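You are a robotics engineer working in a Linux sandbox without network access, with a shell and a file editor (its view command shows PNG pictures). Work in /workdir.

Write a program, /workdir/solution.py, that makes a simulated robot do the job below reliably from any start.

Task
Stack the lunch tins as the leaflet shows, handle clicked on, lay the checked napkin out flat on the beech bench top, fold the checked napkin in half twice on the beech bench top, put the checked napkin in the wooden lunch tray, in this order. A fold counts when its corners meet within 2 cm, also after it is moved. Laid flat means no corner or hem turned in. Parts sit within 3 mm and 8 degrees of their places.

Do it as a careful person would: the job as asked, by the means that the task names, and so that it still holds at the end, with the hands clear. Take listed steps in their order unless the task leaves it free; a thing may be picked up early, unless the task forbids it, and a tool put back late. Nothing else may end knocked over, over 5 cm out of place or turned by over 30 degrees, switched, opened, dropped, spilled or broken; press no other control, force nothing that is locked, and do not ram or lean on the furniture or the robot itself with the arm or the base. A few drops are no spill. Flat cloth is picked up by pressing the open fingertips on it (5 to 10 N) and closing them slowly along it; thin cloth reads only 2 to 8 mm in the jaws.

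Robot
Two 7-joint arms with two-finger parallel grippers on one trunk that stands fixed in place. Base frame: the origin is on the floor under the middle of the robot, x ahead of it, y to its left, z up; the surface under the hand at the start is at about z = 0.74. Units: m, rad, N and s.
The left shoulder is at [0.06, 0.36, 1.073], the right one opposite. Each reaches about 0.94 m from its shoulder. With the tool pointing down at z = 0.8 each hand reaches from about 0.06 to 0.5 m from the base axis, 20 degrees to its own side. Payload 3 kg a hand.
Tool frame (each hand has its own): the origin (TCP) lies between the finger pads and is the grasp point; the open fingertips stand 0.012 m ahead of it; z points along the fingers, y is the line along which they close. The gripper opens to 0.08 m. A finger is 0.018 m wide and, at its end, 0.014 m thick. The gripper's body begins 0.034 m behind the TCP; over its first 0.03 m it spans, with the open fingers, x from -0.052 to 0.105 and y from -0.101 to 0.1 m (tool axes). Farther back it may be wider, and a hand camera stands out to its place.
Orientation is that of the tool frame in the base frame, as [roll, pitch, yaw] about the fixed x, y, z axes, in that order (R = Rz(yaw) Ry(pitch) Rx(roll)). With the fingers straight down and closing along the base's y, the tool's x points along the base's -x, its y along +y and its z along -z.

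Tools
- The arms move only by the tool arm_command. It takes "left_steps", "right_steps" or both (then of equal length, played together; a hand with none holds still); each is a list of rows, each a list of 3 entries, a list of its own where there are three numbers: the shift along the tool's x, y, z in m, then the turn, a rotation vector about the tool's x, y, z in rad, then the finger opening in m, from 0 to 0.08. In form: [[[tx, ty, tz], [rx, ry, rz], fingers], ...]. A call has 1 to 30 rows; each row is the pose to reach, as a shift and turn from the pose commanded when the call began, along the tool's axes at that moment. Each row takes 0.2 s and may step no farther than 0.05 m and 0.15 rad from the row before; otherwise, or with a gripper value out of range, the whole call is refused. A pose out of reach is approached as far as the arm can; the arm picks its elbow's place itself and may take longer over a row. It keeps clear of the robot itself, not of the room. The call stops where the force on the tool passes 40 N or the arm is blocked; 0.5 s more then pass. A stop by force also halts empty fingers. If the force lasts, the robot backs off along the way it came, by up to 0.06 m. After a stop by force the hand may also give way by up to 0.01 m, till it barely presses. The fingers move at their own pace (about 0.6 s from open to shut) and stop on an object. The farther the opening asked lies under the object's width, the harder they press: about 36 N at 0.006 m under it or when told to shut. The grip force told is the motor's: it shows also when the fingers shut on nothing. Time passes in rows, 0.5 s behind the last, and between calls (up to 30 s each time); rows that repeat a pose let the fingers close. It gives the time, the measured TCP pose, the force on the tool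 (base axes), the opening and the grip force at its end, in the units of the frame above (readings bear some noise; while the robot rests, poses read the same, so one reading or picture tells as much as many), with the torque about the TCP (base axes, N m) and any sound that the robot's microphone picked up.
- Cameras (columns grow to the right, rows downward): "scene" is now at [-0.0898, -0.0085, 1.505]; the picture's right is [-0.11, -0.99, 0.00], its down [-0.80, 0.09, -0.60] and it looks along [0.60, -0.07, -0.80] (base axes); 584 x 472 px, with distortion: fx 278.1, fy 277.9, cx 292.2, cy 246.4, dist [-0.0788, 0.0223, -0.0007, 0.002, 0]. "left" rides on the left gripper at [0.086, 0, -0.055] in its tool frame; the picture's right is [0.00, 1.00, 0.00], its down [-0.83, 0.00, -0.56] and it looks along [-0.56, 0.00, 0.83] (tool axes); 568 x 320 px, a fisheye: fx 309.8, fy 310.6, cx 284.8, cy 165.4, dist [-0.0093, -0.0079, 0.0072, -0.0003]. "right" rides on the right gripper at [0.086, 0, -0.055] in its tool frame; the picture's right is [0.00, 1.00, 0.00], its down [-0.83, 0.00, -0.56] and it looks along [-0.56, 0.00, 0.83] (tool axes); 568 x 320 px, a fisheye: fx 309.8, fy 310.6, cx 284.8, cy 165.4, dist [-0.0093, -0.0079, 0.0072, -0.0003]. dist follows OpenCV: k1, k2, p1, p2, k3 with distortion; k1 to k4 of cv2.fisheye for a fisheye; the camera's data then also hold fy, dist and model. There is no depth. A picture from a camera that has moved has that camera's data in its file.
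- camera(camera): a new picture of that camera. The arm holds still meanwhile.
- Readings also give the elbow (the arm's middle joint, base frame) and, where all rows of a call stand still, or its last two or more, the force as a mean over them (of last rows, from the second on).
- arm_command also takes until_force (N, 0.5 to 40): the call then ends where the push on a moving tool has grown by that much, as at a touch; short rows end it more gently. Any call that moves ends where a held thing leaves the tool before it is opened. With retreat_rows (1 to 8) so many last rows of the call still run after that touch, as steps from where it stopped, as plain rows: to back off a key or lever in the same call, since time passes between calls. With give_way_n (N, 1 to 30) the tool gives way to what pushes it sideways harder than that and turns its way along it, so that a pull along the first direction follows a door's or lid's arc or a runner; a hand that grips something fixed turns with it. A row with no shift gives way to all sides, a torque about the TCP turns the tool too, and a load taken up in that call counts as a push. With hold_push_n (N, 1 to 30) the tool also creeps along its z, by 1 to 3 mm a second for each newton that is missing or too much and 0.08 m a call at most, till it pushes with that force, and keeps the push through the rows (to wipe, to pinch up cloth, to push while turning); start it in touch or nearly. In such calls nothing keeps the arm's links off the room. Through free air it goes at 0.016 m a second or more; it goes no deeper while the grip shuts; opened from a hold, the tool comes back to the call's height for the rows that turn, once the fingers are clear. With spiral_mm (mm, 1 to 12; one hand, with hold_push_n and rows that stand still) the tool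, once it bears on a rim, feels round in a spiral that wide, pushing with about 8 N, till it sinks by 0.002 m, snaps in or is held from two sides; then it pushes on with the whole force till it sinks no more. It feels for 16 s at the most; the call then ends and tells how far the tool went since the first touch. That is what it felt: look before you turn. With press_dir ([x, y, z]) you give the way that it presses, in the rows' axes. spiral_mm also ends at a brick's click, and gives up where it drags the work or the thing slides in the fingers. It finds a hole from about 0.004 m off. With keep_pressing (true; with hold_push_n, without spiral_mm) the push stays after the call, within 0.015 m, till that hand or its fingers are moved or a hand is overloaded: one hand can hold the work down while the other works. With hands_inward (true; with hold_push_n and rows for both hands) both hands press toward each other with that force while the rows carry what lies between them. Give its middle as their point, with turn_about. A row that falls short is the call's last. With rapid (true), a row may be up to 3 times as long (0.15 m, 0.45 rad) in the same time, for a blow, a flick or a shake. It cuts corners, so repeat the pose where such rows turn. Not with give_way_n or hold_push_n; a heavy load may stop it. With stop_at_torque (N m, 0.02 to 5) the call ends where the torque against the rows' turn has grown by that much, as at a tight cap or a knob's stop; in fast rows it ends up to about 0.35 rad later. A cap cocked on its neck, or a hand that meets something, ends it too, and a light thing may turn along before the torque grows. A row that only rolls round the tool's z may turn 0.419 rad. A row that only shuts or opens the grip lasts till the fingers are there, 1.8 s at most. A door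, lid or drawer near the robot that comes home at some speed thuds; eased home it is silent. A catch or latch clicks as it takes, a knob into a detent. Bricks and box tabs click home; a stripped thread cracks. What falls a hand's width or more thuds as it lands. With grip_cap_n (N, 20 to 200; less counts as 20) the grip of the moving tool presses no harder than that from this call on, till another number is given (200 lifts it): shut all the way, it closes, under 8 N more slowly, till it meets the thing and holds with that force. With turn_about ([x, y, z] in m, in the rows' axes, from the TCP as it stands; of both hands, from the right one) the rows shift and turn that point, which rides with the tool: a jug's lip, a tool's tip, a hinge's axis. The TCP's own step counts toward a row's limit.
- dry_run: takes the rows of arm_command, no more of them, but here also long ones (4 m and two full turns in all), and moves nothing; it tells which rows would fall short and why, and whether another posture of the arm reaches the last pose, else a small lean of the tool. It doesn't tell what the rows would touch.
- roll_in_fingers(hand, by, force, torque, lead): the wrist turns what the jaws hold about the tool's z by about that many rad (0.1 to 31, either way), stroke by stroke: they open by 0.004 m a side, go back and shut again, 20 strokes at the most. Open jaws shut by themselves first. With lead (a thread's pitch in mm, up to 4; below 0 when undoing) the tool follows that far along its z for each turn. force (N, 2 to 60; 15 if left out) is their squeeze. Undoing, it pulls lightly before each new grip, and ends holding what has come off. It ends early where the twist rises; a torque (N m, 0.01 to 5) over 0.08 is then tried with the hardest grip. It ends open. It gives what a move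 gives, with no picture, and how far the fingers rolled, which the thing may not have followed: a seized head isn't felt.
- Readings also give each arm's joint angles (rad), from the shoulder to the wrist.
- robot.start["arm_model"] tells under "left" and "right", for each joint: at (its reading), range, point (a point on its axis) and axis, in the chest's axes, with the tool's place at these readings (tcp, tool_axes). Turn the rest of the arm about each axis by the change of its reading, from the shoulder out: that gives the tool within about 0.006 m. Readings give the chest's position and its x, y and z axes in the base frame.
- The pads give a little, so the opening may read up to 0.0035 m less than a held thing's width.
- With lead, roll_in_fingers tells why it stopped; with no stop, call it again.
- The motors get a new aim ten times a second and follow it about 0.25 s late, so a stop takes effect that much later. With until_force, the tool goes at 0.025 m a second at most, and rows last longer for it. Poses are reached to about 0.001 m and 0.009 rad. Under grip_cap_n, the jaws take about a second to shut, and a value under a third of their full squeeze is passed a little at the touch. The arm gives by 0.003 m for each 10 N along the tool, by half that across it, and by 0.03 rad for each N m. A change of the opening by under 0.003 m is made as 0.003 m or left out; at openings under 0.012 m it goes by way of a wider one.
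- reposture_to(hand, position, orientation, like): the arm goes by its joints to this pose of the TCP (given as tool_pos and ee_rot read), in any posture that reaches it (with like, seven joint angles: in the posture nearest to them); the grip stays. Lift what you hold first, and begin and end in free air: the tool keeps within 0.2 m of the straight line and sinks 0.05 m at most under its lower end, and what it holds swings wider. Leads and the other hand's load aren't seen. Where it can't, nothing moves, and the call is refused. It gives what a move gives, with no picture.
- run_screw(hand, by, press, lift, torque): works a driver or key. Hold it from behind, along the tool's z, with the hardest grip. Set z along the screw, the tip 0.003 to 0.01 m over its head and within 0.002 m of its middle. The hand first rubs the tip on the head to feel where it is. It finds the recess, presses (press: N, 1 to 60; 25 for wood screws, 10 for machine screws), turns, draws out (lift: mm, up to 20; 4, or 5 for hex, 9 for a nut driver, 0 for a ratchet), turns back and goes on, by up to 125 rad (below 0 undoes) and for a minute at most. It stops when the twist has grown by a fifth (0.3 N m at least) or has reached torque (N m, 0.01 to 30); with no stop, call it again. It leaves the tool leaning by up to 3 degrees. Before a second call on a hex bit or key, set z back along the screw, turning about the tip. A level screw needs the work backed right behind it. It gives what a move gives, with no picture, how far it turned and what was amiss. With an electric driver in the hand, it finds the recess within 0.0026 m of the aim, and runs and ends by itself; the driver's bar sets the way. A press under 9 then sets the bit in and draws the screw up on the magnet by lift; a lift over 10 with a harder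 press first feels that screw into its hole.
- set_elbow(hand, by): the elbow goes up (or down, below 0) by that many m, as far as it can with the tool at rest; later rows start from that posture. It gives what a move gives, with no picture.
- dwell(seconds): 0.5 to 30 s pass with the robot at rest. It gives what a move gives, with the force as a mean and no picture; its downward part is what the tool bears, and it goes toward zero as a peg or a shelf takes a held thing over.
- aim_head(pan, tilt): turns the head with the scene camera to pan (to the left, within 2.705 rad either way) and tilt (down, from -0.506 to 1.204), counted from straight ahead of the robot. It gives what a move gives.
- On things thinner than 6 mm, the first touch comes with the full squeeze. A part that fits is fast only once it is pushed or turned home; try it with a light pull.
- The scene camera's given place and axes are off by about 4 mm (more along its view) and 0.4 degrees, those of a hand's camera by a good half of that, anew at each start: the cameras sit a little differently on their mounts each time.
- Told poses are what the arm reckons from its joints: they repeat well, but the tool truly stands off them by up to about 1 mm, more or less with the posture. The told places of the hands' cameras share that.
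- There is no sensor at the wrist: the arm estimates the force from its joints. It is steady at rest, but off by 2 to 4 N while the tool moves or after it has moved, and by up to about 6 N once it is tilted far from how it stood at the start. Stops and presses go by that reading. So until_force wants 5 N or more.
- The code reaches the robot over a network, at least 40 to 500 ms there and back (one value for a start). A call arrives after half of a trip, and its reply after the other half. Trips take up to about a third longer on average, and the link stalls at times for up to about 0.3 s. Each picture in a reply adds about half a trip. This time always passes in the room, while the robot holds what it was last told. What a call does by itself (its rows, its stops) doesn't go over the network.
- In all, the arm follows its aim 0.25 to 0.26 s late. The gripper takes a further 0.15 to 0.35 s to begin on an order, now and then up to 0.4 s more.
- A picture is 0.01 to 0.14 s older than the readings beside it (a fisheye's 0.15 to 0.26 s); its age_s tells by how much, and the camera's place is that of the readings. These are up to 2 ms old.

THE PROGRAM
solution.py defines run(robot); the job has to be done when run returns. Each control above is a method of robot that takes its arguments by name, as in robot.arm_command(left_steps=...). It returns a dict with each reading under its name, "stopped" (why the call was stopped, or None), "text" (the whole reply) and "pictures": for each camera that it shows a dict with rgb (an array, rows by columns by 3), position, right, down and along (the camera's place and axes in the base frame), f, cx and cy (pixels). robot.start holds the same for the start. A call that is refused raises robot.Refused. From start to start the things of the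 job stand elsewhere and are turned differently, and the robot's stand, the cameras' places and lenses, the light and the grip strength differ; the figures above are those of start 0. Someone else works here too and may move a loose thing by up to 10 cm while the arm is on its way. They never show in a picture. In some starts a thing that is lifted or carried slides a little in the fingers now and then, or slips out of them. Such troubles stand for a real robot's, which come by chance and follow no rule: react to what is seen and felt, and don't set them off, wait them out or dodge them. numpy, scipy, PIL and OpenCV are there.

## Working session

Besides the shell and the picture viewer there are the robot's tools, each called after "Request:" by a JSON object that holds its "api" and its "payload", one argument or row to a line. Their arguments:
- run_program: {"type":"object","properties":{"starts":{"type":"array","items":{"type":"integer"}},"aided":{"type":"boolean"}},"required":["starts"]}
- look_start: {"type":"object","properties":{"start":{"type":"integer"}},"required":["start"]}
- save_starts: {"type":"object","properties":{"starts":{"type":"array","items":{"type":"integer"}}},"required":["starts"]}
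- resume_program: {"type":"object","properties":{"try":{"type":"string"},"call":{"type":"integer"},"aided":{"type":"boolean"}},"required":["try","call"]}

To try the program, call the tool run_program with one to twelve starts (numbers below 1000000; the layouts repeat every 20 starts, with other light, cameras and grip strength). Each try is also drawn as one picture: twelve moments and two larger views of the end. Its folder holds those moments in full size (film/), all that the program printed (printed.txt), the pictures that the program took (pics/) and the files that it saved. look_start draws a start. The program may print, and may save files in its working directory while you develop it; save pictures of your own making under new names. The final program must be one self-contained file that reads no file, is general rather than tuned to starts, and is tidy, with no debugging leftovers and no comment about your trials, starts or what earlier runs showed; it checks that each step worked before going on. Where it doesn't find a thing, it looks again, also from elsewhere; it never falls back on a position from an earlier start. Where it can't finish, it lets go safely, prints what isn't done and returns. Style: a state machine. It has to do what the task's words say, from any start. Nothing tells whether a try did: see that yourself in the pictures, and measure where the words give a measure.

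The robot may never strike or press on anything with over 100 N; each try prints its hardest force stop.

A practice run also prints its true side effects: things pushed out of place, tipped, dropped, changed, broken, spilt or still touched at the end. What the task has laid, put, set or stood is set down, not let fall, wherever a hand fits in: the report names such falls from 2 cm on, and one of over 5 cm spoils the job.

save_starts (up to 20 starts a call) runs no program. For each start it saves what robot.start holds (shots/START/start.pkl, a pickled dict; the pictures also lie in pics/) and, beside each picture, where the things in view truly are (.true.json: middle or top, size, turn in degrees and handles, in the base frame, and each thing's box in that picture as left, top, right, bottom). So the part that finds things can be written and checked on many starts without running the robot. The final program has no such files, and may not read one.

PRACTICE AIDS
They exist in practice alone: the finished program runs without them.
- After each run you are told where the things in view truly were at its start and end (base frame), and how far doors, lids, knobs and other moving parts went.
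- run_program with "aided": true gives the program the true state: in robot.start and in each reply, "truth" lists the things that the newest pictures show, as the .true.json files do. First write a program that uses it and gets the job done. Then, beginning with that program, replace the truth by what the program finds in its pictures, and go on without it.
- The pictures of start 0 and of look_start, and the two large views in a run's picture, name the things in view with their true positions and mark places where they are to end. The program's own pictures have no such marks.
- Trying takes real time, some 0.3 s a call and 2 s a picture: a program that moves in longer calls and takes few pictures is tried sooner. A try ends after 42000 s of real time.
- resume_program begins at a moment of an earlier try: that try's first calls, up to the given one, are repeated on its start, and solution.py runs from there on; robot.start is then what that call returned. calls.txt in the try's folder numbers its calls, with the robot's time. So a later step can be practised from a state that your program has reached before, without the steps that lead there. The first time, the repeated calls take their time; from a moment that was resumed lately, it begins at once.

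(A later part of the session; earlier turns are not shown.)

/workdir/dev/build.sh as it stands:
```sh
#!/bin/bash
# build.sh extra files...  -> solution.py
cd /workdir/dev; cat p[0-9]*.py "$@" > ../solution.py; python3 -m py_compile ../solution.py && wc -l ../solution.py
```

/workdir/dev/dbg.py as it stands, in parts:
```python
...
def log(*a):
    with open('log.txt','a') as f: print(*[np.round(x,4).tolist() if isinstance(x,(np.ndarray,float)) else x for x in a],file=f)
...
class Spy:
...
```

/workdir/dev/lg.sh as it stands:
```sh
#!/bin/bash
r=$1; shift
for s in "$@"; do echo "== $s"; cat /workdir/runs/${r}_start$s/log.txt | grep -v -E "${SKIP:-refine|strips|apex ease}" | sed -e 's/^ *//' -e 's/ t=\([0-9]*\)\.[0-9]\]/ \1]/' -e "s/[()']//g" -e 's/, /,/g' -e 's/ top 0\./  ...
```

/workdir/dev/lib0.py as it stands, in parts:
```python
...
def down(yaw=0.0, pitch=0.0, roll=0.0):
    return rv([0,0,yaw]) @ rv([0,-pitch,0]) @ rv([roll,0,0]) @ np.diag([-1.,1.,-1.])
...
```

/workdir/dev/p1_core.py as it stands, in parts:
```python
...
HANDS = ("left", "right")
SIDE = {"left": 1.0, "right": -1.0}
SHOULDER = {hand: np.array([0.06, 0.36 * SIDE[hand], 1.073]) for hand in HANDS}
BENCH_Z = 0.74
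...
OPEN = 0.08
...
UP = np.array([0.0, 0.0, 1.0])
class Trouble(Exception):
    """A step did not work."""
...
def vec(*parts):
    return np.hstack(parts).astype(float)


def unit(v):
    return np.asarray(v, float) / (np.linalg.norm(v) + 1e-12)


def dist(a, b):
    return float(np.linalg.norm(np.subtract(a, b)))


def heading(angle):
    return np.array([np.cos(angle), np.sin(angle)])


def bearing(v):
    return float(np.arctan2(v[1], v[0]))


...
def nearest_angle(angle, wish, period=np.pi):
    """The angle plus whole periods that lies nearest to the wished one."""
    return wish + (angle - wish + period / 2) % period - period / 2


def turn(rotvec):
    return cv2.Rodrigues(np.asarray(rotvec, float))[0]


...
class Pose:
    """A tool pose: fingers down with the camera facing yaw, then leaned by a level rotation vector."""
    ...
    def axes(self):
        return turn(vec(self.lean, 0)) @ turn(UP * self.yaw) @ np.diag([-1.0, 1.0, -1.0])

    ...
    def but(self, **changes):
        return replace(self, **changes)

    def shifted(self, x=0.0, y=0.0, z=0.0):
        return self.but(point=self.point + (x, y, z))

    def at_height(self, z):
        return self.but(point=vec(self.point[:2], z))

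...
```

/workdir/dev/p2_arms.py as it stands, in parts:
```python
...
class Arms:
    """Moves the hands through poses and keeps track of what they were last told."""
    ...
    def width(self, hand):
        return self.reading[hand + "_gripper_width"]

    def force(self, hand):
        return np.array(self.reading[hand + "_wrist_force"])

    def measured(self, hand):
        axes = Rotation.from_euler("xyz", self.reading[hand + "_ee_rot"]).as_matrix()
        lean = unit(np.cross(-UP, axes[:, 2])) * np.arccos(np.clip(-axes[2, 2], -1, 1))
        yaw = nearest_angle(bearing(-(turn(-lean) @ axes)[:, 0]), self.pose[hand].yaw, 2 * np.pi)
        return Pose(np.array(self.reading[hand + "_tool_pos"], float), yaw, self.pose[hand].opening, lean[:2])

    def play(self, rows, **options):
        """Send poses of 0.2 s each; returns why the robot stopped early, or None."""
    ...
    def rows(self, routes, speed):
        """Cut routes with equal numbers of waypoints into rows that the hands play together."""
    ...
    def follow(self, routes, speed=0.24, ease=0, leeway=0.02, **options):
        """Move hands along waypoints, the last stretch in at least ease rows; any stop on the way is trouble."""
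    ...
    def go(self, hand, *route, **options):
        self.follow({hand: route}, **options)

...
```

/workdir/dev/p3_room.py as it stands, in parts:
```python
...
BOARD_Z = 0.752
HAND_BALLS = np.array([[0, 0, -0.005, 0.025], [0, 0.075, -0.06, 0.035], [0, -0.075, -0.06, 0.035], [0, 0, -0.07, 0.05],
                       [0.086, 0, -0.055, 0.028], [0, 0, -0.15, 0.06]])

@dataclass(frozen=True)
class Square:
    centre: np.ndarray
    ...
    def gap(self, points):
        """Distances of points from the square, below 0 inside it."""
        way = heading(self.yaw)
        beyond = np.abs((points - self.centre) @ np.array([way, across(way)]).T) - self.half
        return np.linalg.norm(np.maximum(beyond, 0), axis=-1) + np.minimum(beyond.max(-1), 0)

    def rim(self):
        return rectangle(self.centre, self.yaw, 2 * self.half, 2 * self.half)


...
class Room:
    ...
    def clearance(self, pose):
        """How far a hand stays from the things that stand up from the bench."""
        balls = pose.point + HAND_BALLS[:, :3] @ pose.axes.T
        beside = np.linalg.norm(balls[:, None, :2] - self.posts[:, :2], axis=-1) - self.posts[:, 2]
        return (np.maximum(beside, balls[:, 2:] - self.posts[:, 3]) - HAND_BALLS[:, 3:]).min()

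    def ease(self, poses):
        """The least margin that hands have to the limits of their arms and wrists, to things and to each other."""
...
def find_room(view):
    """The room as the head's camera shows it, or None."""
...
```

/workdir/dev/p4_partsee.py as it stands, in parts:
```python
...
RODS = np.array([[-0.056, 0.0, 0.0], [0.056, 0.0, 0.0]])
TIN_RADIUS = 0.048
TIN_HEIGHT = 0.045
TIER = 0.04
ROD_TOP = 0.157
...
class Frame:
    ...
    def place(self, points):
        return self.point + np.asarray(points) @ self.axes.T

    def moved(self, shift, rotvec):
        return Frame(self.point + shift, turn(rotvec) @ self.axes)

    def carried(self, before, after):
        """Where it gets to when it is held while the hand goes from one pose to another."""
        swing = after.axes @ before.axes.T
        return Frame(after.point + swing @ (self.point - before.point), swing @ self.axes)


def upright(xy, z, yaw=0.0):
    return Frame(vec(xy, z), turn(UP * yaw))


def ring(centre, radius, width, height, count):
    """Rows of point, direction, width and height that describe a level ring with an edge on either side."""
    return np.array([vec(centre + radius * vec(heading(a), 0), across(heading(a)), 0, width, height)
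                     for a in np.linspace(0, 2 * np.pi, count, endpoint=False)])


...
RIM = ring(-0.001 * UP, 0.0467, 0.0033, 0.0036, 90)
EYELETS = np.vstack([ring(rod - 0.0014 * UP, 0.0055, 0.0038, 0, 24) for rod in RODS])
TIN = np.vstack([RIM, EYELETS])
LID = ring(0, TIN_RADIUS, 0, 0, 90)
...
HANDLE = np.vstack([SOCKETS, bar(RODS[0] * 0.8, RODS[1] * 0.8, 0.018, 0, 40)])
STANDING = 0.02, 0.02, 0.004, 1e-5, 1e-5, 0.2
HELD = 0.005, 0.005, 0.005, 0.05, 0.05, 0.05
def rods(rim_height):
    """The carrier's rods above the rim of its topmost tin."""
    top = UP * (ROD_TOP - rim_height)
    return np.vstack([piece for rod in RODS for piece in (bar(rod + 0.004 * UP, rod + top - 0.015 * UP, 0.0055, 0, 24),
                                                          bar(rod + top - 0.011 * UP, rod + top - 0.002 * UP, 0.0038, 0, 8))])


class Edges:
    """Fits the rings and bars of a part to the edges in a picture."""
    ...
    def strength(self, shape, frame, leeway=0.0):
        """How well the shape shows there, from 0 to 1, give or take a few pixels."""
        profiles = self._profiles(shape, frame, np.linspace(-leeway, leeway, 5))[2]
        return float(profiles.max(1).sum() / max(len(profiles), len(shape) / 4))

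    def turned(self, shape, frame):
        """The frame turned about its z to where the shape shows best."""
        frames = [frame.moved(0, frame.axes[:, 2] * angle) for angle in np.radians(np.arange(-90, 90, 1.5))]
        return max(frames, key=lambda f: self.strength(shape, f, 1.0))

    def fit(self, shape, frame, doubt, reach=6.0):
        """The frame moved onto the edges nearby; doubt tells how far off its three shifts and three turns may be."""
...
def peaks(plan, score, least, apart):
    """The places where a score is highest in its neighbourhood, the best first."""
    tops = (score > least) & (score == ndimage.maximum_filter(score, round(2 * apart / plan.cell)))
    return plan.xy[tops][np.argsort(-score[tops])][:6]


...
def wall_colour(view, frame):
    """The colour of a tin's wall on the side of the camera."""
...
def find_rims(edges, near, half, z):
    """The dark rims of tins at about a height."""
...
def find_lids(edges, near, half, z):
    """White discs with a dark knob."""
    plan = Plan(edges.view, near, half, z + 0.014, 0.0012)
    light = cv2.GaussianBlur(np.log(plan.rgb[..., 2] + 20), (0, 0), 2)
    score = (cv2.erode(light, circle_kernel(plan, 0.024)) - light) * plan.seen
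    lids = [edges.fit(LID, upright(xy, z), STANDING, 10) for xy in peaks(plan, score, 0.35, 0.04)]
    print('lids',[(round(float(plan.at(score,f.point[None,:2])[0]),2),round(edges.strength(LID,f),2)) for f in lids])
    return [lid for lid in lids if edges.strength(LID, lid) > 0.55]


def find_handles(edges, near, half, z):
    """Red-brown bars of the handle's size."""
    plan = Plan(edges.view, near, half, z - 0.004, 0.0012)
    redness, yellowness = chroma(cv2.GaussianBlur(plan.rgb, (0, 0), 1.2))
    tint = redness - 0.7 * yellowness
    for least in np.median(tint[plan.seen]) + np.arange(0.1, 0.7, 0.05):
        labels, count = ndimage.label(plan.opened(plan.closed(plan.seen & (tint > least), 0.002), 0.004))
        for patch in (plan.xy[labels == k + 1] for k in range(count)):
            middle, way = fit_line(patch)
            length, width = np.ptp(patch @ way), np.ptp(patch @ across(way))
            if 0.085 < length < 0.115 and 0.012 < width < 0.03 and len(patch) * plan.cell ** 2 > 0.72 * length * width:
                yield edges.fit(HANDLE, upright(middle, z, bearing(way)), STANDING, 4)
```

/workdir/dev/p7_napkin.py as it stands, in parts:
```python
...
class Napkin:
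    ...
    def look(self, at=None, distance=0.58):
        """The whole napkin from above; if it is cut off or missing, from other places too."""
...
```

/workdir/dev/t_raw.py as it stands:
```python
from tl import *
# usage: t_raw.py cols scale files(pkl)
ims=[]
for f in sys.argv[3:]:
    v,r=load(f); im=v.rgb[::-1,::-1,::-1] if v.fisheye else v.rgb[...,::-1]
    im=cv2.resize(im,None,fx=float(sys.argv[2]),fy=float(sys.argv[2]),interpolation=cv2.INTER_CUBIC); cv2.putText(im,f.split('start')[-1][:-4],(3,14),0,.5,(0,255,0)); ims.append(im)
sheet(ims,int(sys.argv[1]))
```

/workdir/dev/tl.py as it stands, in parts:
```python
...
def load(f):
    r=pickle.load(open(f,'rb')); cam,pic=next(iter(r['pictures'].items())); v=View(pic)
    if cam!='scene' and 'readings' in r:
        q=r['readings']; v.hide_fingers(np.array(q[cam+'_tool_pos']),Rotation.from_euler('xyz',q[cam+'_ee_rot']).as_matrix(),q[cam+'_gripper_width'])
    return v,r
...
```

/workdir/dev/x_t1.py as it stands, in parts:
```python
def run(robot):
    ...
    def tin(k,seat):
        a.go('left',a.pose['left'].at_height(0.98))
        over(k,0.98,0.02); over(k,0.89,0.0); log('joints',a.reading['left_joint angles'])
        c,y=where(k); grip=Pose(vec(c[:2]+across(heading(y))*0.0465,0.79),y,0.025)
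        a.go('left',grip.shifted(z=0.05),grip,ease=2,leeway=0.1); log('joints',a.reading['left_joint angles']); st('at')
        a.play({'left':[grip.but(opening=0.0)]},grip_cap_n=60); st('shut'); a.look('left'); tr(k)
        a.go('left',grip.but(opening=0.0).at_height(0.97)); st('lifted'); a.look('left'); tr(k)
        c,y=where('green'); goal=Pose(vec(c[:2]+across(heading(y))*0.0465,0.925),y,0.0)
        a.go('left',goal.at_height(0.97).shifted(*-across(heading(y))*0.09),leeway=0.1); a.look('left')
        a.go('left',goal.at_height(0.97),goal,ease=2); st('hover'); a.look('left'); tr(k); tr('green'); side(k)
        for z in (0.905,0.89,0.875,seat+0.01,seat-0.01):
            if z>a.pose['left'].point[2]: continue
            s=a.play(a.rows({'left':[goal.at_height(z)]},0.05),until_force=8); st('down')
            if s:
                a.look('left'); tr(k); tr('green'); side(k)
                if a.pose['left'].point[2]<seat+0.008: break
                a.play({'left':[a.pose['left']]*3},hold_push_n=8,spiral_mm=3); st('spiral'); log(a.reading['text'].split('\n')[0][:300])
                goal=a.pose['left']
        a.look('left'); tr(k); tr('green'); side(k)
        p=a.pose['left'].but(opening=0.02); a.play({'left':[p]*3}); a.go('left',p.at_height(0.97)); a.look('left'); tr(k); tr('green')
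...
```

```bash
cd /workdir/dev; python3 - <<'E'
s=open('p4_partsee.py').read()
import re
s=re.sub(r"    print\('(rims|lids)'.*\n","",s)
s=s.replace("for xy in peaks(plan, score, 0.35, 0.04)]","for xy in peaks(plan, score, 0.45, 0.04)[:2]]")
s=s.replace("""def find_handles(edges, near, half, z):""","""def find_handles(edges, near, half, z):""")
open('p4_partsee.py','w').write(s)
s=open('p3_room.py').read()
a=s.index('HAND_BALLS'); b=s.index('@dataclass(frozen=True)\nclass Square')
s=s[:a]+'''HAND_BALLS = np.array([[0, y, -0.069, 0.035] for y in (-0.07, -0.035, 0, 0.035, 0.07)] + [
    [0, 0, -0.005, 0.02], [0, 0.03, -0.02, 0.015], [0, -0.03, -0.02, 0.015], [-0.033, 0, -0.056, 0.022],
    [0.05, 0, -0.065, 0.025], [0.086, 0, -0.06, 0.026], [0, 0, -0.16, 0.06]])


'''+s[b:]
s=s.replace('''        return (np.maximum(beside, balls[:, 2:] - self.posts[:, 3]) - HAND_BALLS[:, 3:]).min()''','''        return (np.maximum(beside, balls[:, 2:] - self.posts[:, 3]) - HAND_BALLS[:, 3:]).min(initial=1)''')
open('p3_room.py','w').write(s)
E
cat > p5_tins.py <<'E'


# ---------------------------------------------------------------- stacking the tins

CARRY_Z = 0.97


@dataclass(frozen=True)
class Part:
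    """How a part looks and is held; heights count from the level of its frame."""
    name: str
    shape: np.ndarray
    foot: float
    seat: float
    hold: tuple
    opening: float
    thickness: float


YELLOW = Part("yellow", TIN, TIN_HEIGHT, TIER, (0, 0.0467, -0.007), 0.026, 0.0036)
RED = replace(YELLOW, name="red")
COVER = Part("lid", LID, 0.009, 0.004, (0, 0, 0.018), 0.04, 0.014)
GRIP = Part("handle", HANDLE, 0.016, 0.04, (0, 0, -0.001), 0.045, 0.018)


class Tins:
    """Builds the stack on the carrier with the left hand."""

    def __init__(self, arms, room):
        self.arms, self.room = arms, room
        self.furniture = room.posts
        self.rough = {}
        self.top, self.height = "green", TIER
        self.stack = None

    # ------------------------------------------------------------ looking

    def fly(self, pose):
        """Up to a safe height, across and down."""
        ends = self.arms.pose["left"], pose
        high = [self.outward(p.at_height(max(p.point[2], CARRY_Z))) for p in ends]
        self.arms.go("left", ends[0].shifted(z=0.05 * (ends[0].point[2] < 0.85)), *high, pose)

    @staticmethod
    def outward(pose):
        """The pose moved away from the shoulder as far as the arm needs to be at ease."""
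        way = (pose.point - SHOULDER["left"])[:2]
        return pose.shifted(*unit(way) * max(0.34 - np.linalg.norm(way), 0))

    def find(self, edges, name, near, half):
        """The parts of that kind round a place, the nearest first; tins go by colour unless the place is narrow."""
        if name == "lid":
            found = find_lids(edges, near, half + 0.03, BOARD_Z + COVER.foot)
        elif name == "handle":
            found = find_handles(edges, near, half + 0.07, BOARD_Z + GRIP.foot)
        else:
            stacked = name == self.top
            rims = find_rims(edges, near, half + 0.06, BOARD_Z + (self.height if stacked else TIN_HEIGHT))
            marks = rods(self.height) if stacked else EYELETS
            found = (edges.fit(np.vstack([RIM, marks]), edges.turned(marks, rim), STANDING, 3) for rim in rims
                     if dist(rim.point[:2], near) < half and (half < 0.05 or wall_colour(edges.view, rim) == name))
        for frame in found:
            xy = frame.point[:2]
            if dist(xy, near) < half and np.linalg.norm(self.furniture[:, :2] - xy, axis=1).min(initial=1) > 0.03:
                return frame
        return None

    def search(self, name):
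        """Look over the board from one side after another till the part shows."""
        board = self.room.board.centre
        for yaw, back in ((-1.57, 0.19), (-2.6, 0.1), (-0.4, 0.1), (-1.57, 0.05)):
            self.fly(self.outward(Pose(vec(board - heading(yaw) * back + (0.03, 0), 1.07), yaw)))
            edges = Edges(self.arms.look("left"))
            self.rough = {other: self.find(edges, other, board, 0.38) for other in (name, "green", "red", "yellow", "lid")}
            if self.rough[name]:
                return self.rough[name]
        raise Trouble(f"the {name} part is not to be seen")

    def locate(self, name, viewpoint_for):
        """The part as seen from close by."""
        for _ in range(3):
            rough = self.rough.pop(name, None) or self.search(name)
            self.fly(self.outward(viewpoint_for(rough).but(opening=OPEN)))
            edges = Edges(self.arms.look("left"))
            frame = self.find(edges, name, rough.point[:2], 0.03)
            if frame:
                log('  located', name, frame.point, np.degrees(frame.yaw))
                return frame
        raise Trouble(f"the {name} part does not stay in view")

    def measure_stack(self, part):
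        """Look at the stack from where the hand will bring the part, so that the camera's errors cancel."""
        self.stack = self.rough[self.top] = self.locate(self.top, lambda rough: self.grip(part, rough).at_height(0.96))
        ends = self.stack.place(RODS)[:, :2]
        self.room.posts = np.vstack([self.furniture, vec(self.stack.point[:2], TIN_RADIUS, BOARD_Z + self.height + 0.01),
                                     *(vec(end, 0.008, BOARD_Z + ROD_TOP) for end in ends)])

    def in_hand(self, part, expected):
        """The held part's frame and the picture's edges; the frame is None if the part has slid too far."""
        edges = Edges(self.arms.look("left"))
        shape = part.shape
        if shape is TIN:
            foot = ring(-0.0395 * UP, TIN_RADIUS, 0, 0, 120)
            eye = (edges.view.place - expected.point) @ expected.axes
            shape = np.vstack([TIN, foot[foot[:, :2] @ eye[:2] > TIN_RADIUS ** 2]])
        starts = [expected.moved(expected.axes @ (x, 0, z), np.zeros(3)) for x, z in ((0, 0), (-0.004, 0), (0.004, 0), (0, -0.004), (0, 0.004))]
        held = max((edges.fit(shape, start, HELD, 10) for start in starts), key=lambda frame: edges.strength(shape, frame))
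        log('  held', (held.point - expected.point) * 1000, np.degrees(Rotation.from_matrix(held.axes @ expected.axes.T).as_rotvec()), edges.strength(shape, held))
        return held if edges.strength(shape, held) > 0.42 and held.axes[2, 2] > np.cos(0.1) else None

    # ------------------------------------------------------------ moving parts

    def grip(self, part, frame):
        """The pose in which the hand holds a part."""
        yaw = nearest_angle(frame.yaw, -np.pi / 2)
        if part is COVER:
            yaw = -2.75
        return Pose(upright(frame.point[:2], frame.point[2], yaw).place(part.hold), yaw, part.opening)

    def holds(self, part):
        return abs(self.arms.width("left") - part.thickness) < 0.0015 + 0.15 * part.thickness

    def lower(self, pose, z, force=6):
        """Down till the hand meets something; tells whether it did."""
        return bool(self.arms.play(self.arms.rows({"left": [pose.at_height(z)]}, 0.05), until_force=force))

    def let_go(self, part):
        pose = self.arms.pose["left"].but(opening=part.thickness + 0.016)
        self.arms.play({"left": [pose] * 3})
        self.arms.go("left", pose.shifted(z=0.015), pose.shifted(z=0.05))

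    def pick(self, part):
        """Take a part; gives its frame and the pose of the hand that has it, or None."""
        arms = self.arms
        frame = self.locate(part.name, lambda rough: self.grip(part, rough).at_height(0.9))
        floor = BOARD_Z if self.room.board.gap(frame.point[:2]) < 0.008 else BENCH_Z
        grip = self.grip(part, frame).at_height(floor + part.foot + part.hold[2])
        arms.go("left", grip.shifted(z=0.045), grip.shifted(z=0.024))
        if self.lower(grip, grip.point[2], 8) and arms.pose["left"].point[2] > grip.point[2] + 0.004:
            arms.go("left", grip.shifted(z=0.05))
            return None
        arms.play({"left": [arms.pose["left"].but(opening=0.0)]}, grip_cap_n=60)
        log('  jaws', arms.width("left"), arms.reading["left_joint angles"])
        if not self.holds(part):
            self.let_go(part)
            return None
        pose = arms.measured("left")
        return upright(pose.point[:2], pose.point[2], pose.yaw).moved(-turn(UP * pose.yaw) @ part.hold, np.zeros(3)), pose

    def over_seat(self, part, held):
        """The pose of the hand that puts the held part upright on its seat."""
        pose = self.arms.measured("left")
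        twist = 0.0 if part is COVER else nearest_angle(self.stack.yaw - held.yaw, 0)
        lean = np.cross(held.axes[:, 2], UP)[:2]
        goal = pose.but(yaw=pose.yaw + twist, lean=pose.lean + lean, opening=0.0)
        return goal.shifted(*self.stack.point + UP * part.seat - held.carried(pose, goal).point)

    def set_down(self, part, grip):
        self.fly(grip.but(opening=0.0).shifted(z=0.03))
        self.lower(grip.but(opening=0.0), grip.point[2] - 0.01, 8)
        self.let_go(part)

    def add(self, part):
        """One try at putting a part on the stack; tells whether it went home."""
        arms = self.arms
        self.measure_stack(part)
        picked = self.pick(part)
        if not picked:
            return False
        held, grip = picked
        hover = {"lid": 0.02, "handle": 0.018}.get(part.name, ROD_TOP + 0.02 - self.height - part.seat)
        seat = self.over_seat(part, held)
        self.fly(seat.shifted(z=hover + 0.01))
        if not self.holds(part):
            self.let_go(part)
            return False
        held = self.in_hand(part, held.carried(grip, arms.measured("left")))
        if held is None:
            self.set_down(part, grip)
            return False
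        seat = self.over_seat(part, held)
        arms.go("left", seat.shifted(z=hover), seat.shifted(z=hover))
        self.debug(part, seat)
        self.lower(seat, seat.point[2] - 0.004, 7)
        log('  down', (arms.measured("left").point - seat.point) * 1000, arms.force("left"))
        if part is GRIP:
            self.debug(part, seat)
            arms.play({"left": [arms.pose["left"]] * 8}, hold_push_n=28)
            log('  push', (arms.measured("left").point - seat.point) * 1000, arms.force("left"), arms.reading["text"][-300:])
        self.let_go(part)
        if part.shape is TIN:
            self.rough[part.name] = self.stack
            self.top, self.height = part.name, self.height + TIER
        return True
E
cat > x_t2.py <<'E'
class TT(Tins):
    def tr(s,*ks):
        T=s.arms.robot.truth
        log('     ',*['%s %s %d/%d'%(k,np.int32(np.round(np.array(t['centre'])*1000)).tolist(),t['yaw'],t['tilt']) for k in ks for n,t in T.items() if k in n and 'prep' not in n and (k!='red' or 'red en' in n)])
    def debug(s,part,seat):
        s.arms.look('left'); s.tr(part.name,'green')
def run(robot):
    robot=Spy(robot); a=Arms(robot)
    robot.aim_head(pan=0.0,tilt=0.9)
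    a.follow({h:[Pose(vec(0.45,0.5*SIDE[h],1.15),-0.5*SIDE[h])] for h in HANDS})
    room=find_room(a.look('scene')); log(room.near,room.right,room.board,room.tray); t=TT(a,room)
    for part in (YELLOW,RED,COVER,GRIP):
        for k in range(2):
            try:
                log('##',part.name,a.reading['t'])
                if t.add(part): break
            except Trouble as e:
                log('TROUBLE',str(e)[:100],[l[:250] for l in a.reading['text'].split('\n') if 'reach' in l],a.reading['left_joint angles'],a.reading['left_tool_pos']); return
        if part is COVER: t.height+=0
    t.fly(t.grip(YELLOW,t.stack).at_height(0.99).but(opening=OPEN)); a.look('left'); t.tr('green','yellow','red','lid','handle'); log(a.reading['t'],a.reading['left_joint angles'],list(a.reading))
E
python3 - <<'E'
s=open('p5_tins.py').read()
s=s.replace('''        self.measure_stack(part)
        picked''','''        if part is not GRIP:
            self.measure_stack(part)
        else:
            self.fly(self.outward(self.grip(part, self.stack).at_height(0.96).but(opening=OPEN)))
            edges = Edges(arms.look("left"))
            shape = np.vstack([ring(COVER.seat * UP, TIN_RADIUS, 0, 0, 90), rods(self.height)])
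            old, self.stack = self.stack, edges.fit(shape, self.stack, STANDING, 8)
            log('  stack', (self.stack.point - old.point) * 1000, np.degrees(self.stack.yaw - old.yaw), edges.strength(shape, self.stack))
        picked''')
open('p5_tins.py','w').write(s)
E
./build.sh dbg.py x_t2.py
```

```text
1481 ../solution.py
```

Request:
{"api": "run_program", "payload": {
  "starts": [1,9,10,15],
  "aided": true
}}

```text
start 1: the program ran to its end; ended at 87 s after 57 calls; force stops 0; side effects: none; picture: runs/025_start1/film.png
truly, at the start (base frame, m): green lunch carrier middle [0.41, 0.26, 0.831], turned -91.0 degrees; yellow enamel tin middle [0.387, 0.424, 0.774], turned -91.0 degrees; red enamel tin middle [0.517, 0.422, 0.774], turned -91.0 degrees; white enamel lid middle [0.54, 0.258, 0.767], turned -91.0 degrees; wooden carrier handle middle [0.614, 0.414, 0.76], turned -91.0 degrees; checked napkin middle [0.54, -0.031, 0.77], its own corners [[0.574, -0.049, 0.741], [0.527, -0.156, 0.741], [0.601, -0.035, 0.786], [0.466, 0.106, 0.768]], 20% lying open; beech bench top top [0.68, -0.03, 0.74], turned -90.0 degrees; lunch tray top [0.461, -0.307, 0.745], turned -91.0 degrees; wooden lunch tray middle [0.461, -0.307, 0.755], turned -91.0 degrees; brown prep board middle [0.481, 0.341, 0.746], turned -91.0 degrees; oblong dish middle [0.71, -0.46, 0.75], turned -90.0 degrees
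truly, at the end (base frame, m): green lunch carrier middle [0.409, 0.26, 0.831], turned -92.0 degrees; yellow enamel tin middle [0.409, 0.26, 0.809], turned -92.0 degrees; red enamel tin middle [0.409, 0.26, 0.849], turned -92.0 degrees; white enamel lid middle [0.408, 0.259, 0.881], turned -91.0 degrees; wooden carrier handle middle [0.617, 0.414, 0.76], turned -90.0 degrees; checked napkin middle [0.54, -0.031, 0.77], its own corners [[0.574, -0.049, 0.741], [0.527, -0.156, 0.741], [0.601, -0.035, 0.786], [0.466, 0.106, 0.768]], 20% lying open; beech bench top top [0.68, -0.03, 0.74], turned -90.0 degrees; lunch tray top [0.461, -0.307, 0.745], turned -91.0 degrees; brown prep board middle [0.481, 0.341, 0.746], turned -91.0 degrees; lunch tins leaflet middle [0.884, 0.343, 0.873], turned -85.0 degrees; wooden lunch tray middle [0.461, -0.307, 0.755], turned -91.0 degrees

start 9: the program ran to its end; ended at 104 s after 67 calls; force stops 0; side effects: none; picture: runs/025_start9/film.png
truly, at the start (base frame, m): green lunch carrier middle [0.504, 0.162, 0.831], turned -74.0 degrees; yellow enamel tin middle [0.435, 0.313, 0.774], turned -74.0 degrees; red enamel tin middle [0.559, 0.349, 0.774], turned -74.0 degrees; white enamel lid middle [0.629, 0.199, 0.767], turned -74.0 degrees; wooden carrier handle middle [0.654, 0.37, 0.76], turned -74.0 degrees; checked napkin middle [0.59, -0.131, 0.77], its own corners [[0.624, -0.149, 0.741], [0.577, -0.256, 0.741], [0.651, -0.135, 0.786], [0.516, 0.006, 0.768]], 20% lying open; beech bench top top [0.73, -0.13, 0.74], turned -90.0 degrees; lunch tray top [0.511, -0.401, 0.745], turned -96.0 degrees; brown prep board middle [0.549, 0.261, 0.746], turned -74.0 degrees; wooden lunch tray middle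 [0.511, -0.401, 0.755], turned -96.0 degrees; lunch tins leaflet middle [0.944, 0.223, 0.873], turned -77.0 degrees; oblong dish middle [0.76, -0.56, 0.75], turned -90.0 degrees; olive soap middle [0.84, -0.56, 0.754], turned -90.0 degrees
truly, at the end (base frame, m): green lunch carrier middle [0.502, 0.163, 0.831], turned -74.0 degrees; yellow enamel tin middle [0.502, 0.163, 0.809], turned -74.0 degrees; red enamel tin middle [0.501, 0.163, 0.849], turned -74.0 degrees; white enamel lid middle [0.501, 0.163, 0.881], turned -75.0 degrees; wooden carrier handle middle [0.502, 0.163, 0.905], turned -74.0 degrees; checked napkin middle [0.59, -0.131, 0.77], its own corners [[0.624, -0.149, 0.741], [0.577, -0.256, 0.741], [0.651, -0.135, 0.786], [0.516, 0.006, 0.768]], 20% lying open; beech bench top top [0.73, -0.13, 0.74], turned -90.0 degrees; lunch tray top [0.511, -0.401, 0.745], turned -96.0 degrees; brown prep board middle [0.549, 0.261, 0.746], turned -74.0 degrees; wooden lunch tray middle [0.511, -0.401, 0.755], turned -96.0 degrees; lunch tins leaflet middle [0.944, 0.223, 0.873], turned -77.0 degrees

start 10: the program ran to its end; ended at 108 s after 78 calls; force stops 0; side effects: none; picture: runs/025_start10/film.png
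truly, at the start (base frame, m): green lunch carrier middle [0.339, 0.278, 0.831], turned -87.0 degrees; yellow enamel tin middle [0.305, 0.441, 0.774], turned -87.0 degrees; red enamel tin middle [0.435, 0.448, 0.774], turned -87.0 degrees; white enamel lid middle [0.468, 0.285, 0.767], turned -87.0 degrees; wooden carrier handle middle [0.554, 0.426, 0.76], turned -92.0 degrees; checked napkin middle [0.44, -0.031, 0.77], its own corners [[0.474, -0.049, 0.741], [0.427, -0.156, 0.741], [0.501, -0.035, 0.786], [0.366, 0.106, 0.768]], 20% lying open; beech bench top top [0.58, -0.03, 0.74], turned -90.0 degrees; lunch tray top [0.359, -0.342, 0.745], turned -98.0 degrees; brown prep board middle [0.404, 0.364, 0.746], turned -87.0 degrees; lunch tins leaflet middle [0.776, 0.318, 0.873], turned -79.0 degrees; wooden lunch tray middle [0.359, -0.342, 0.755], turned -98.0 degrees; oblong dish middle [0.61, -0.46, 0.75], turned -90.0 degrees; olive soap middle [0.69, -0.46, 0.754], turned -90.0 degrees
truly, at the end (base frame, m): green lunch carrier middle [0.34, 0.279, 0.831], turned -89.0 degrees; yellow enamel tin middle [0.34, 0.279, 0.809], turned -89.0 degrees; red enamel tin middle [0.34, 0.279, 0.849], turned -89.0 degrees; white enamel lid middle [0.339, 0.278, 0.881], turned -87.0 degrees; wooden carrier handle middle [0.34, 0.279, 0.905], turned -89.0 degrees; checked napkin middle [0.44, -0.031, 0.77], its own corners [[0.474, -0.049, 0.741], [0.427, -0.156, 0.741], [0.501, -0.035, 0.786], [0.366, 0.106, 0.768]], 20% lying open; beech bench top top [0.58, -0.03, 0.74], turned -90.0 degrees; lunch tray top [0.359, -0.342, 0.745], turned -98.0 degrees; brown prep board middle [0.404, 0.364, 0.746], turned -87.0 degrees; lunch tins leaflet middle [0.776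, 0.318, 0.873], turned -79.0 degrees; oblong dish middle [0.61, -0.46, 0.75], turned -90.0 degrees; wooden lunch tray middle [0.359, -0.342, 0.755], turned -98.0 degrees

start 15: the program ran to its end; ended at 87 s after 59 calls; force stops 0; side effects: none; picture: runs/025_start15/film.png
truly, at the start (base frame, m): green lunch carrier middle [0.38, 0.333, 0.831], turned -92.0 degrees; yellow enamel tin middle [0.361, 0.498, 0.774], turned -92.0 degrees; red enamel tin middle [0.491, 0.493, 0.774], turned -92.0 degrees; white enamel lid middle [0.51, 0.328, 0.767], turned -92.0 degrees; wooden carrier handle middle [0.588, 0.482, 0.76], turned -92.0 degrees; checked napkin middle [0.49, 0.019, 0.77], its own corners [[0.524, 0.001, 0.741], [0.477, -0.106, 0.741], [0.551, 0.015, 0.786], [0.416, 0.156, 0.768]], 20% lying open; beech bench top top [0.63, 0.02, 0.74], turned -90.0 degrees; lunch tray top [0.432, -0.259, 0.745], turned -76.0 degrees; brown prep board middle [0.453, 0.412, 0.746], turned -92.0 degrees; lunch tins leaflet middle [0.822, 0.377, 0.873], turned -81.0 degrees; olive soap middle [0.74, -0.41, 0.754], turned -90.0 degrees; wooden lunch tray middle [0.432, -0.259, 0.755], turned -76.0 degrees; oblong dish middle [0.66, -0.41, 0.75], turned -90.0 degrees
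truly, at the end (base frame, m): green lunch carrier middle [0.381, 0.334, 0.831], turned -94.0 degrees; yellow enamel tin middle [0.381, 0.334, 0.809], turned -94.0 degrees; red enamel tin middle [0.381, 0.334, 0.849], turned -94.0 degrees; white enamel lid middle [0.38, 0.333, 0.881], turned -92.0 degrees; wooden carrier handle middle [0.588, 0.482, 0.76], turned -92.0 degrees; checked napkin middle [0.49, 0.019, 0.77], its own corners [[0.524, 0.001, 0.741], [0.477, -0.106, 0.741], [0.551, 0.015, 0.786], [0.416, 0.156, 0.768]], 20% lying open; beech bench top top [0.63, 0.02, 0.74], turned -90.0 degrees; lunch tray top [0.432, -0.259, 0.745], turned -76.0 degrees; brown prep board middle [0.453, 0.412, 0.746], turned -92.0 degrees; lunch tins leaflet middle [0.822, 0.377, 0.873], turned -81.0 degrees
```

```bash
cd /workdir; for s in 1 10; do W=330 SKIP="stopped in row" dev/lg.sh 025 $s; done; W=330 SKIP="stopped in row" dev/lg.sh 025 9 | tail -14;  W=330 SKIP="stopped in row" dev/lg.sh 025 15 | tail -14
```

```text
== 1
0.28 -0.624 Squarecentre=array[0.48,0.34],yaw=np.float640.0,half=0.16 Squarecentre=array[ 0.472,-0.308],yaw=np.float64-0.08726646259971647,half=0.125
## yellow 3.0
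located green [0.4124,0.2623,0.7949] 88.7539
located yellow [0.39,0.4264,0.7999] 89.0949
jaws 0.0036 [0.18,0.239,-0.269,2.74,0.353,0.185,-2.016]
held [4.1054,2.9855,2.8057] [-0.2021,-0.2341,-2.9828] 0.5198
yellow [408,260,907] -92/0 green [410,260,831] -91/0
down [0.1246,0.4344,-0.3384] [0.0,-0.8,0.5]
## red 31.5
located yellow [0.412,0.2623,0.8344] 88.2361
located red [0.5202,0.4244,0.7998] 89.0046
jaws 0.0036 [0.215,0.456,-0.297,2.328,0.326,0.401,-1.95]
held [3.5902,2.047,1.2475] [-0.3516,-0.274,-2.1697] 0.5536
red [409,260,907] -92/1 green [409,260,831] -91/0
down [-0.4968,-0.1718,-0.2321] [-0.5,-1.7,0.8]
## lid 52.5
located red [0.4119,0.2584,0.8744] 89.0933
located lid [0.5441,0.2567,0.765] 0.0038
jaws 0.0172 [0.56,0.461,-0.291,2.374,0.393,0.344,-2.824]
held [0.6845,-2.9148,1.9872] [0.3375,0.4946,-0.0024] 0.4653
lid [408,260,903] -91/1 green [409,260,831] -92/0
down [0.5543,-0.4826,-1.3849] [-1.3,-1.8,2.0]
## handle 71.2
stack [-0.8165,4.3055,-0.1087] -0.9227 0.4844
located handle [0.6167,0.416,0.771] 88.9287
jaws 0.0174 [0.229,0.607,-0.295,2.136,0.401,0.445,-1.97]
== 10
0.208 -0.64 Squarecentre=array[0.408,0.364],yaw=np.float640.04363323129985824,half=0.16 Squarecentre=array[ 0.376,-0.356],yaw=np.float64-0.08726646259971647,half=0.125
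## yellow 3.4
located green [0.3397,0.2764,0.79] -87.3537
located yellow [0.3064,0.4384,0.7948] -87.1127
jaws 0.0036 [0.101,0.126,-0.239,2.965,0.457,0.065,-2.112]
held [1.0544,-2.1691,-1.9246] [-0.1914,-0.4799,2.4417] 0.6091
yellow [339,279,906] -88/0 green [339,278,831] -87/0
down [-0.3974,0.7352,0.7546] [-1.7,-0.2,1.1]
## red 30.4
located yellow [0.34,0.2776,0.8301] -88.1295
located red [0.4357,0.4455,0.7953] -87.1265
jaws 0.0 [0.215,0.33,-0.337,2.585,0.417,0.272,-2.026]
## red 42.0
located yellow [0.34,0.2771,0.8305] -88.3597
located red [0.3502,0.4163,0.7958] -87.7147
jaws 0.0036 [0.34,0.192,-0.372,2.848,0.524,0.136,-2.073]
held [1.7635,-2.0086,-2.1754] [-0.3784,-0.4422,2.4909] 0.6013
red [339,279,907] -89/0 green [339,279,831] -88/0
down [0.5585,-0.1422,-0.6313] [-0.4,0.0,1.2]
## lid 64.5
located red [0.3386,0.2783,0.87] -88.9741
located lid [0.469,0.2847,0.7596] -0.0011
jaws 0.0173 [0.777,0.372,-0.456,2.602,0.679,0.257,-3.065]
held [-0.0405,-0.5378,-1.9488] [-0.1453,0.7644,-0.0021] 0.5044
lid [338,278,902] -87/1 green [339,279,831] -88/0
down [-0.1469,-0.4247,-0.9256] [-1.4,-0.4,1.3]
## handle 81.4
stack [1.5954,-0.7982,0.3082] 0.1577 0.5124
located handle [0.5559,0.4245,0.7678] 87.6209
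jaws 0.0173 [0.532,0.585,-0.564,2.311,0.777,0.431,-2.29]
held [0.6088,-0.1337,0.2316] [-0.1228,-0.0746,-0.1994] 0.4654
handle [339,278,920] -89/0 green [339,279,831] -88/0
down [-0.0656,0.3247,4.2466] [-1.6,-0.3,0.0]
handle [340,278,906] -89/0 green [339,279,831] -89/0
push [0.2344,0.0247,2.2466] [-7.9,1.7,25.2] 0.33,2.325,-0.162,1.283,-0.7]
right_elbow: [-0.0171,-0.3902,1.3889]
left joints allow a turn about the tools z of: [2.967,-2.967]
chest position: [-0.0004,-0.0001,1.073]
chest axes: [[1.0,0.0,0.0005],[0.0,1.0,0.0002],[-0.0005,-0.0002,1.0]]
head pan,tilt: [0.002,0.901]
heard: snap
green [340,279,831] -89/0 yellow [340,279,809] -89/0 red [340,279,849] -89/0 lid [339,278,881] -87/0 handle [340,279,905] -89/0
108.2 [0.81,-0.625,-0.613,2.826,-0.442,0.902,-0.969] [stopped,text,t,left_tool_pos,left_ee_rot,left_wrist_force,left_moment,left_gripper_width,left_grip_force,left_joint angles,left_elbow,right_tool_pos,right_ee_rot,right_wrist_force,right_moment,right_gripper_width,right_grip_force,right_joint angles,right_elbow,"left joints al
located handle [0.6538,0.3715,0.7665] 106.2319
jaws 0.0174 [0.117,0.648,-0.126,2.019,0.161,0.482,-1.419]
held [1.0731,0.9991,-0.6365] [0.7699,0.3592,0.5212] 0.4522
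handle [499,164,920] -74/1 green [502,163,831] -74/0
down [0.1545,0.3728,2.7494] [2.0,2.3,-2.0]
handle [500,163,905] -74/0 green [500,163,831] -74/0
push [0.9545,-0.8272,1.7494] [-4.7,3.0,28.6]  -0.463,-0.178,2.328,-0.082,1.271,-0.766]
right_elbow: [-0.01,-0.3651,1.392]
left joints allow a turn about the tools z of: [2.793,-2.967]
chest position: [-0.0005,-0.0001,1.0729]
chest axes: [[1.0,0.0,0.0007],[0.0,1.0,0.0001],[-0.0007,-0.0001,1.0]]
head pan,tilt: [-0.002,0.901]
green [502,163,831] -74/0 yellow [502,163,809] -74/0 red [501,163,849] -74/0 lid [501,163,881] -75/0 handle [502,163,905] -74/0
103.6 [0.337,0.033,0.019,2.29,-0.002,0.829,-0.929] [stopped,text,t,left_tool_pos,left_ee_rot,left_wrist_force,left_moment,left_gripper_width,left_grip_force,left_joint angles,left_elbow,right_tool_pos,right_ee_rot,right_wrist_force,right_moment,right_gripper_width,right_grip_force,right_joint angles,right_elbow,"left joints allo
jaws 0.0036 [0.133,0.438,-0.34,2.377,0.394,0.382,-2.157]
held [0.9729,-0.328,-5.3999] [-0.389,-0.6635,2.7193] 0.6372
red [381,334,906] -94/1 green [380,333,831] -93/0
down [0.1431,0.3,0.3013] [3.3,-0.3,0.4]
## lid 50.9
located red [0.3805,0.3342,0.8661] 86.9148
located lid [0.5108,0.3284,0.7572] -0.0031
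jaws 0.0172 [0.492,0.398,-0.333,2.508,0.463,0.283,-3.016]
held [0.0344,-0.2697,-5.9782] [1.3191,-0.1515,-0.0002] 0.5433
lid [380,334,902] -92/1 green [381,334,831] -94/0
down [0.3744,-0.7769,-1.2507] [2.0,-2.0,2.9]
## handle 68.7
stack [0.4183,-0.0434,0.0825] -0.7825 0.5656
TROUBLE the handle part does not stay in view [] [0.305,0.276,-0.531,2.246,0.227,0.672,-2.004] [0.5865,0.4829,0.8988]
```

```bash
cd /workdir; tail -3 runs/025_start1/log.txt | cut -c1-400; grep -c heard runs/025_start9/log.txt; grep -i -E "snap|heard" runs/025_start*/calls.txt | head; ls runs/025_start15/*.pkl runs/025_start10/*.pkl| xargs -n1 basename | tr '\n' ' '; cd dev; cat > t_bias.py <<'E'
from tl import *
fs=sorted(glob.glob('../runs/025_start*/*_in_hand.pkl')+glob.glob('../runs/025_start*/*_debug.pkl')+[f for n in('017','019','021','044','046','048') for f in glob.glob(f'../runs/024_start*/{n}_tin.pkl')])
data=[]
for f in fs:
    v,r=load(f); q=r['readings']
    if abs(q['left_gripper_width']-0.0036)>0.001: continue
    t=max((t for t in r['truth'] if 'enamel tin' in t['name']),key=lambda t:t['centre'][2])
    data.append((f,Edges(v),upright(t['centre'][:2],t['centre'][2]+0.0225,np.radians(t['yaw']))))
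print(len(data))
for zb,rb,side in ((0,0,0),(0.0395,0.048,0),(0.040,0.048,0),(0.040,0.0475,0),(0.0395,0.048,1),(0.040,0.048,1),(0.040,0.0478,1)):
    D=[]
    for f,E,f0 in data:
        sh=TIN; eye=(E.view.place-f0.point)@f0.axes
        if zb: b=ring(-zb*UP,rb,0,0,120); sh=np.vstack([sh,b[b[:,:2]@eye[:2]>rb**2]])
        if side:
            for sg in(-1,1):
                p=vec(rb*heading(bearing(eye)+sg*np.arccos(rb/np.hypot(*eye[:2]))),0); sh=np.vstack([sh,bar(p-0.006*UP,p-0.037*UP,0,0,16)])
        g=E.fit(sh,E.fit(sh,f0,HELD,10),HELD,4); D.append(vec(np.degrees(Rotation.from_matrix(g.axes@f0.axes.T).as_rotvec()),E.strength(sh,g)))
    print(zb,rb,side,np.round(np.mean(D,0),2),np.round(np.std(D,0),2))
E
python3 t_bias.py
```

```text
  jaws 0.0174 [0.229, 0.607, -0.295, 2.136, 0.401, 0.445, -1.97]
   [57 t=86.5] stopped in row 3 (left hand): the held thing left the tool; the commanded pose is now the 
TROUBLE stopped in row 3 (left hand): the held thing left the tool; the commanded pose is now the measured o [] [0.323, 0.419, -0.412, 2.182, 0.302, 0.59, -1.901] [0.6163, 0.4158, 0.8497]
0
003_run.pkl 005_search.pkl 007_locate.pkl 009_locate.pkl 014_in_hand.pkl 016_debug.pkl 021_locate.pkl 023_locate.pkl 030_locate.pkl 032_search.pkl 034_locate.pkl 039_in_hand.pkl 041_debug.pkl 046_locate.pkl 048_locate.pkl 053_in_hand.pkl 055_debug.pkl 060_add.pkl 062_search.pkl 064_locate.pkl 069_in_hand.pkl 071_debug.pkl 073_debug.pkl 078_run.pkl 003_run.pkl 005_search.pkl 007_locate.pkl 009_locate.pkl 014_in_hand.pkl 016_debug.pkl 021_locate.pkl 023_locate.pkl 028_in_hand.pkl 030_debug.pkl 035_locate.pkl 037_locate.pkl 042_in_hand.pkl 044_debug.pkl 049_add.pkl 051_search.pkl 053_locate.pkl 055_locate.pkl 057_search.pkl 059_locate.pkl 28
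0 0 0 [ 0.37 -0.1   0.01  0.63] [0.34 0.52 0.42 0.04]
0.0395 0.048 0 [-0.06 -0.36  0.33  0.58] [0.23 0.36 0.37 0.03]
0.04 0.048 0 [-0.29 -0.43  0.45  0.58] [0.24 0.36 0.38 0.03]
0.04 0.0475 0 [ 0.15 -0.39  0.25  0.58] [0.24 0.37 0.37 0.03]
0.0395 0.048 1 [-0.01 -0.32  0.21  0.55] [0.23 0.38 0.35 0.02]
0.04 0.048 1 [-0.22 -0.38  0.28  0.54] [0.26 0.39 0.38 0.02]
0.04 0.0478 1 [-0.03 -0.35  0.18  0.54] [0.26 0.4  0.39 0.02]
```

```bash
cd /workdir/dev; python3 t_raw.py 3 0.95 ../runs/025_start15/{051,053,055,049}_*.pkl ../runs/025_start10/{053,060,069,071,073}_*.pkl
```

```text
(no output)
```

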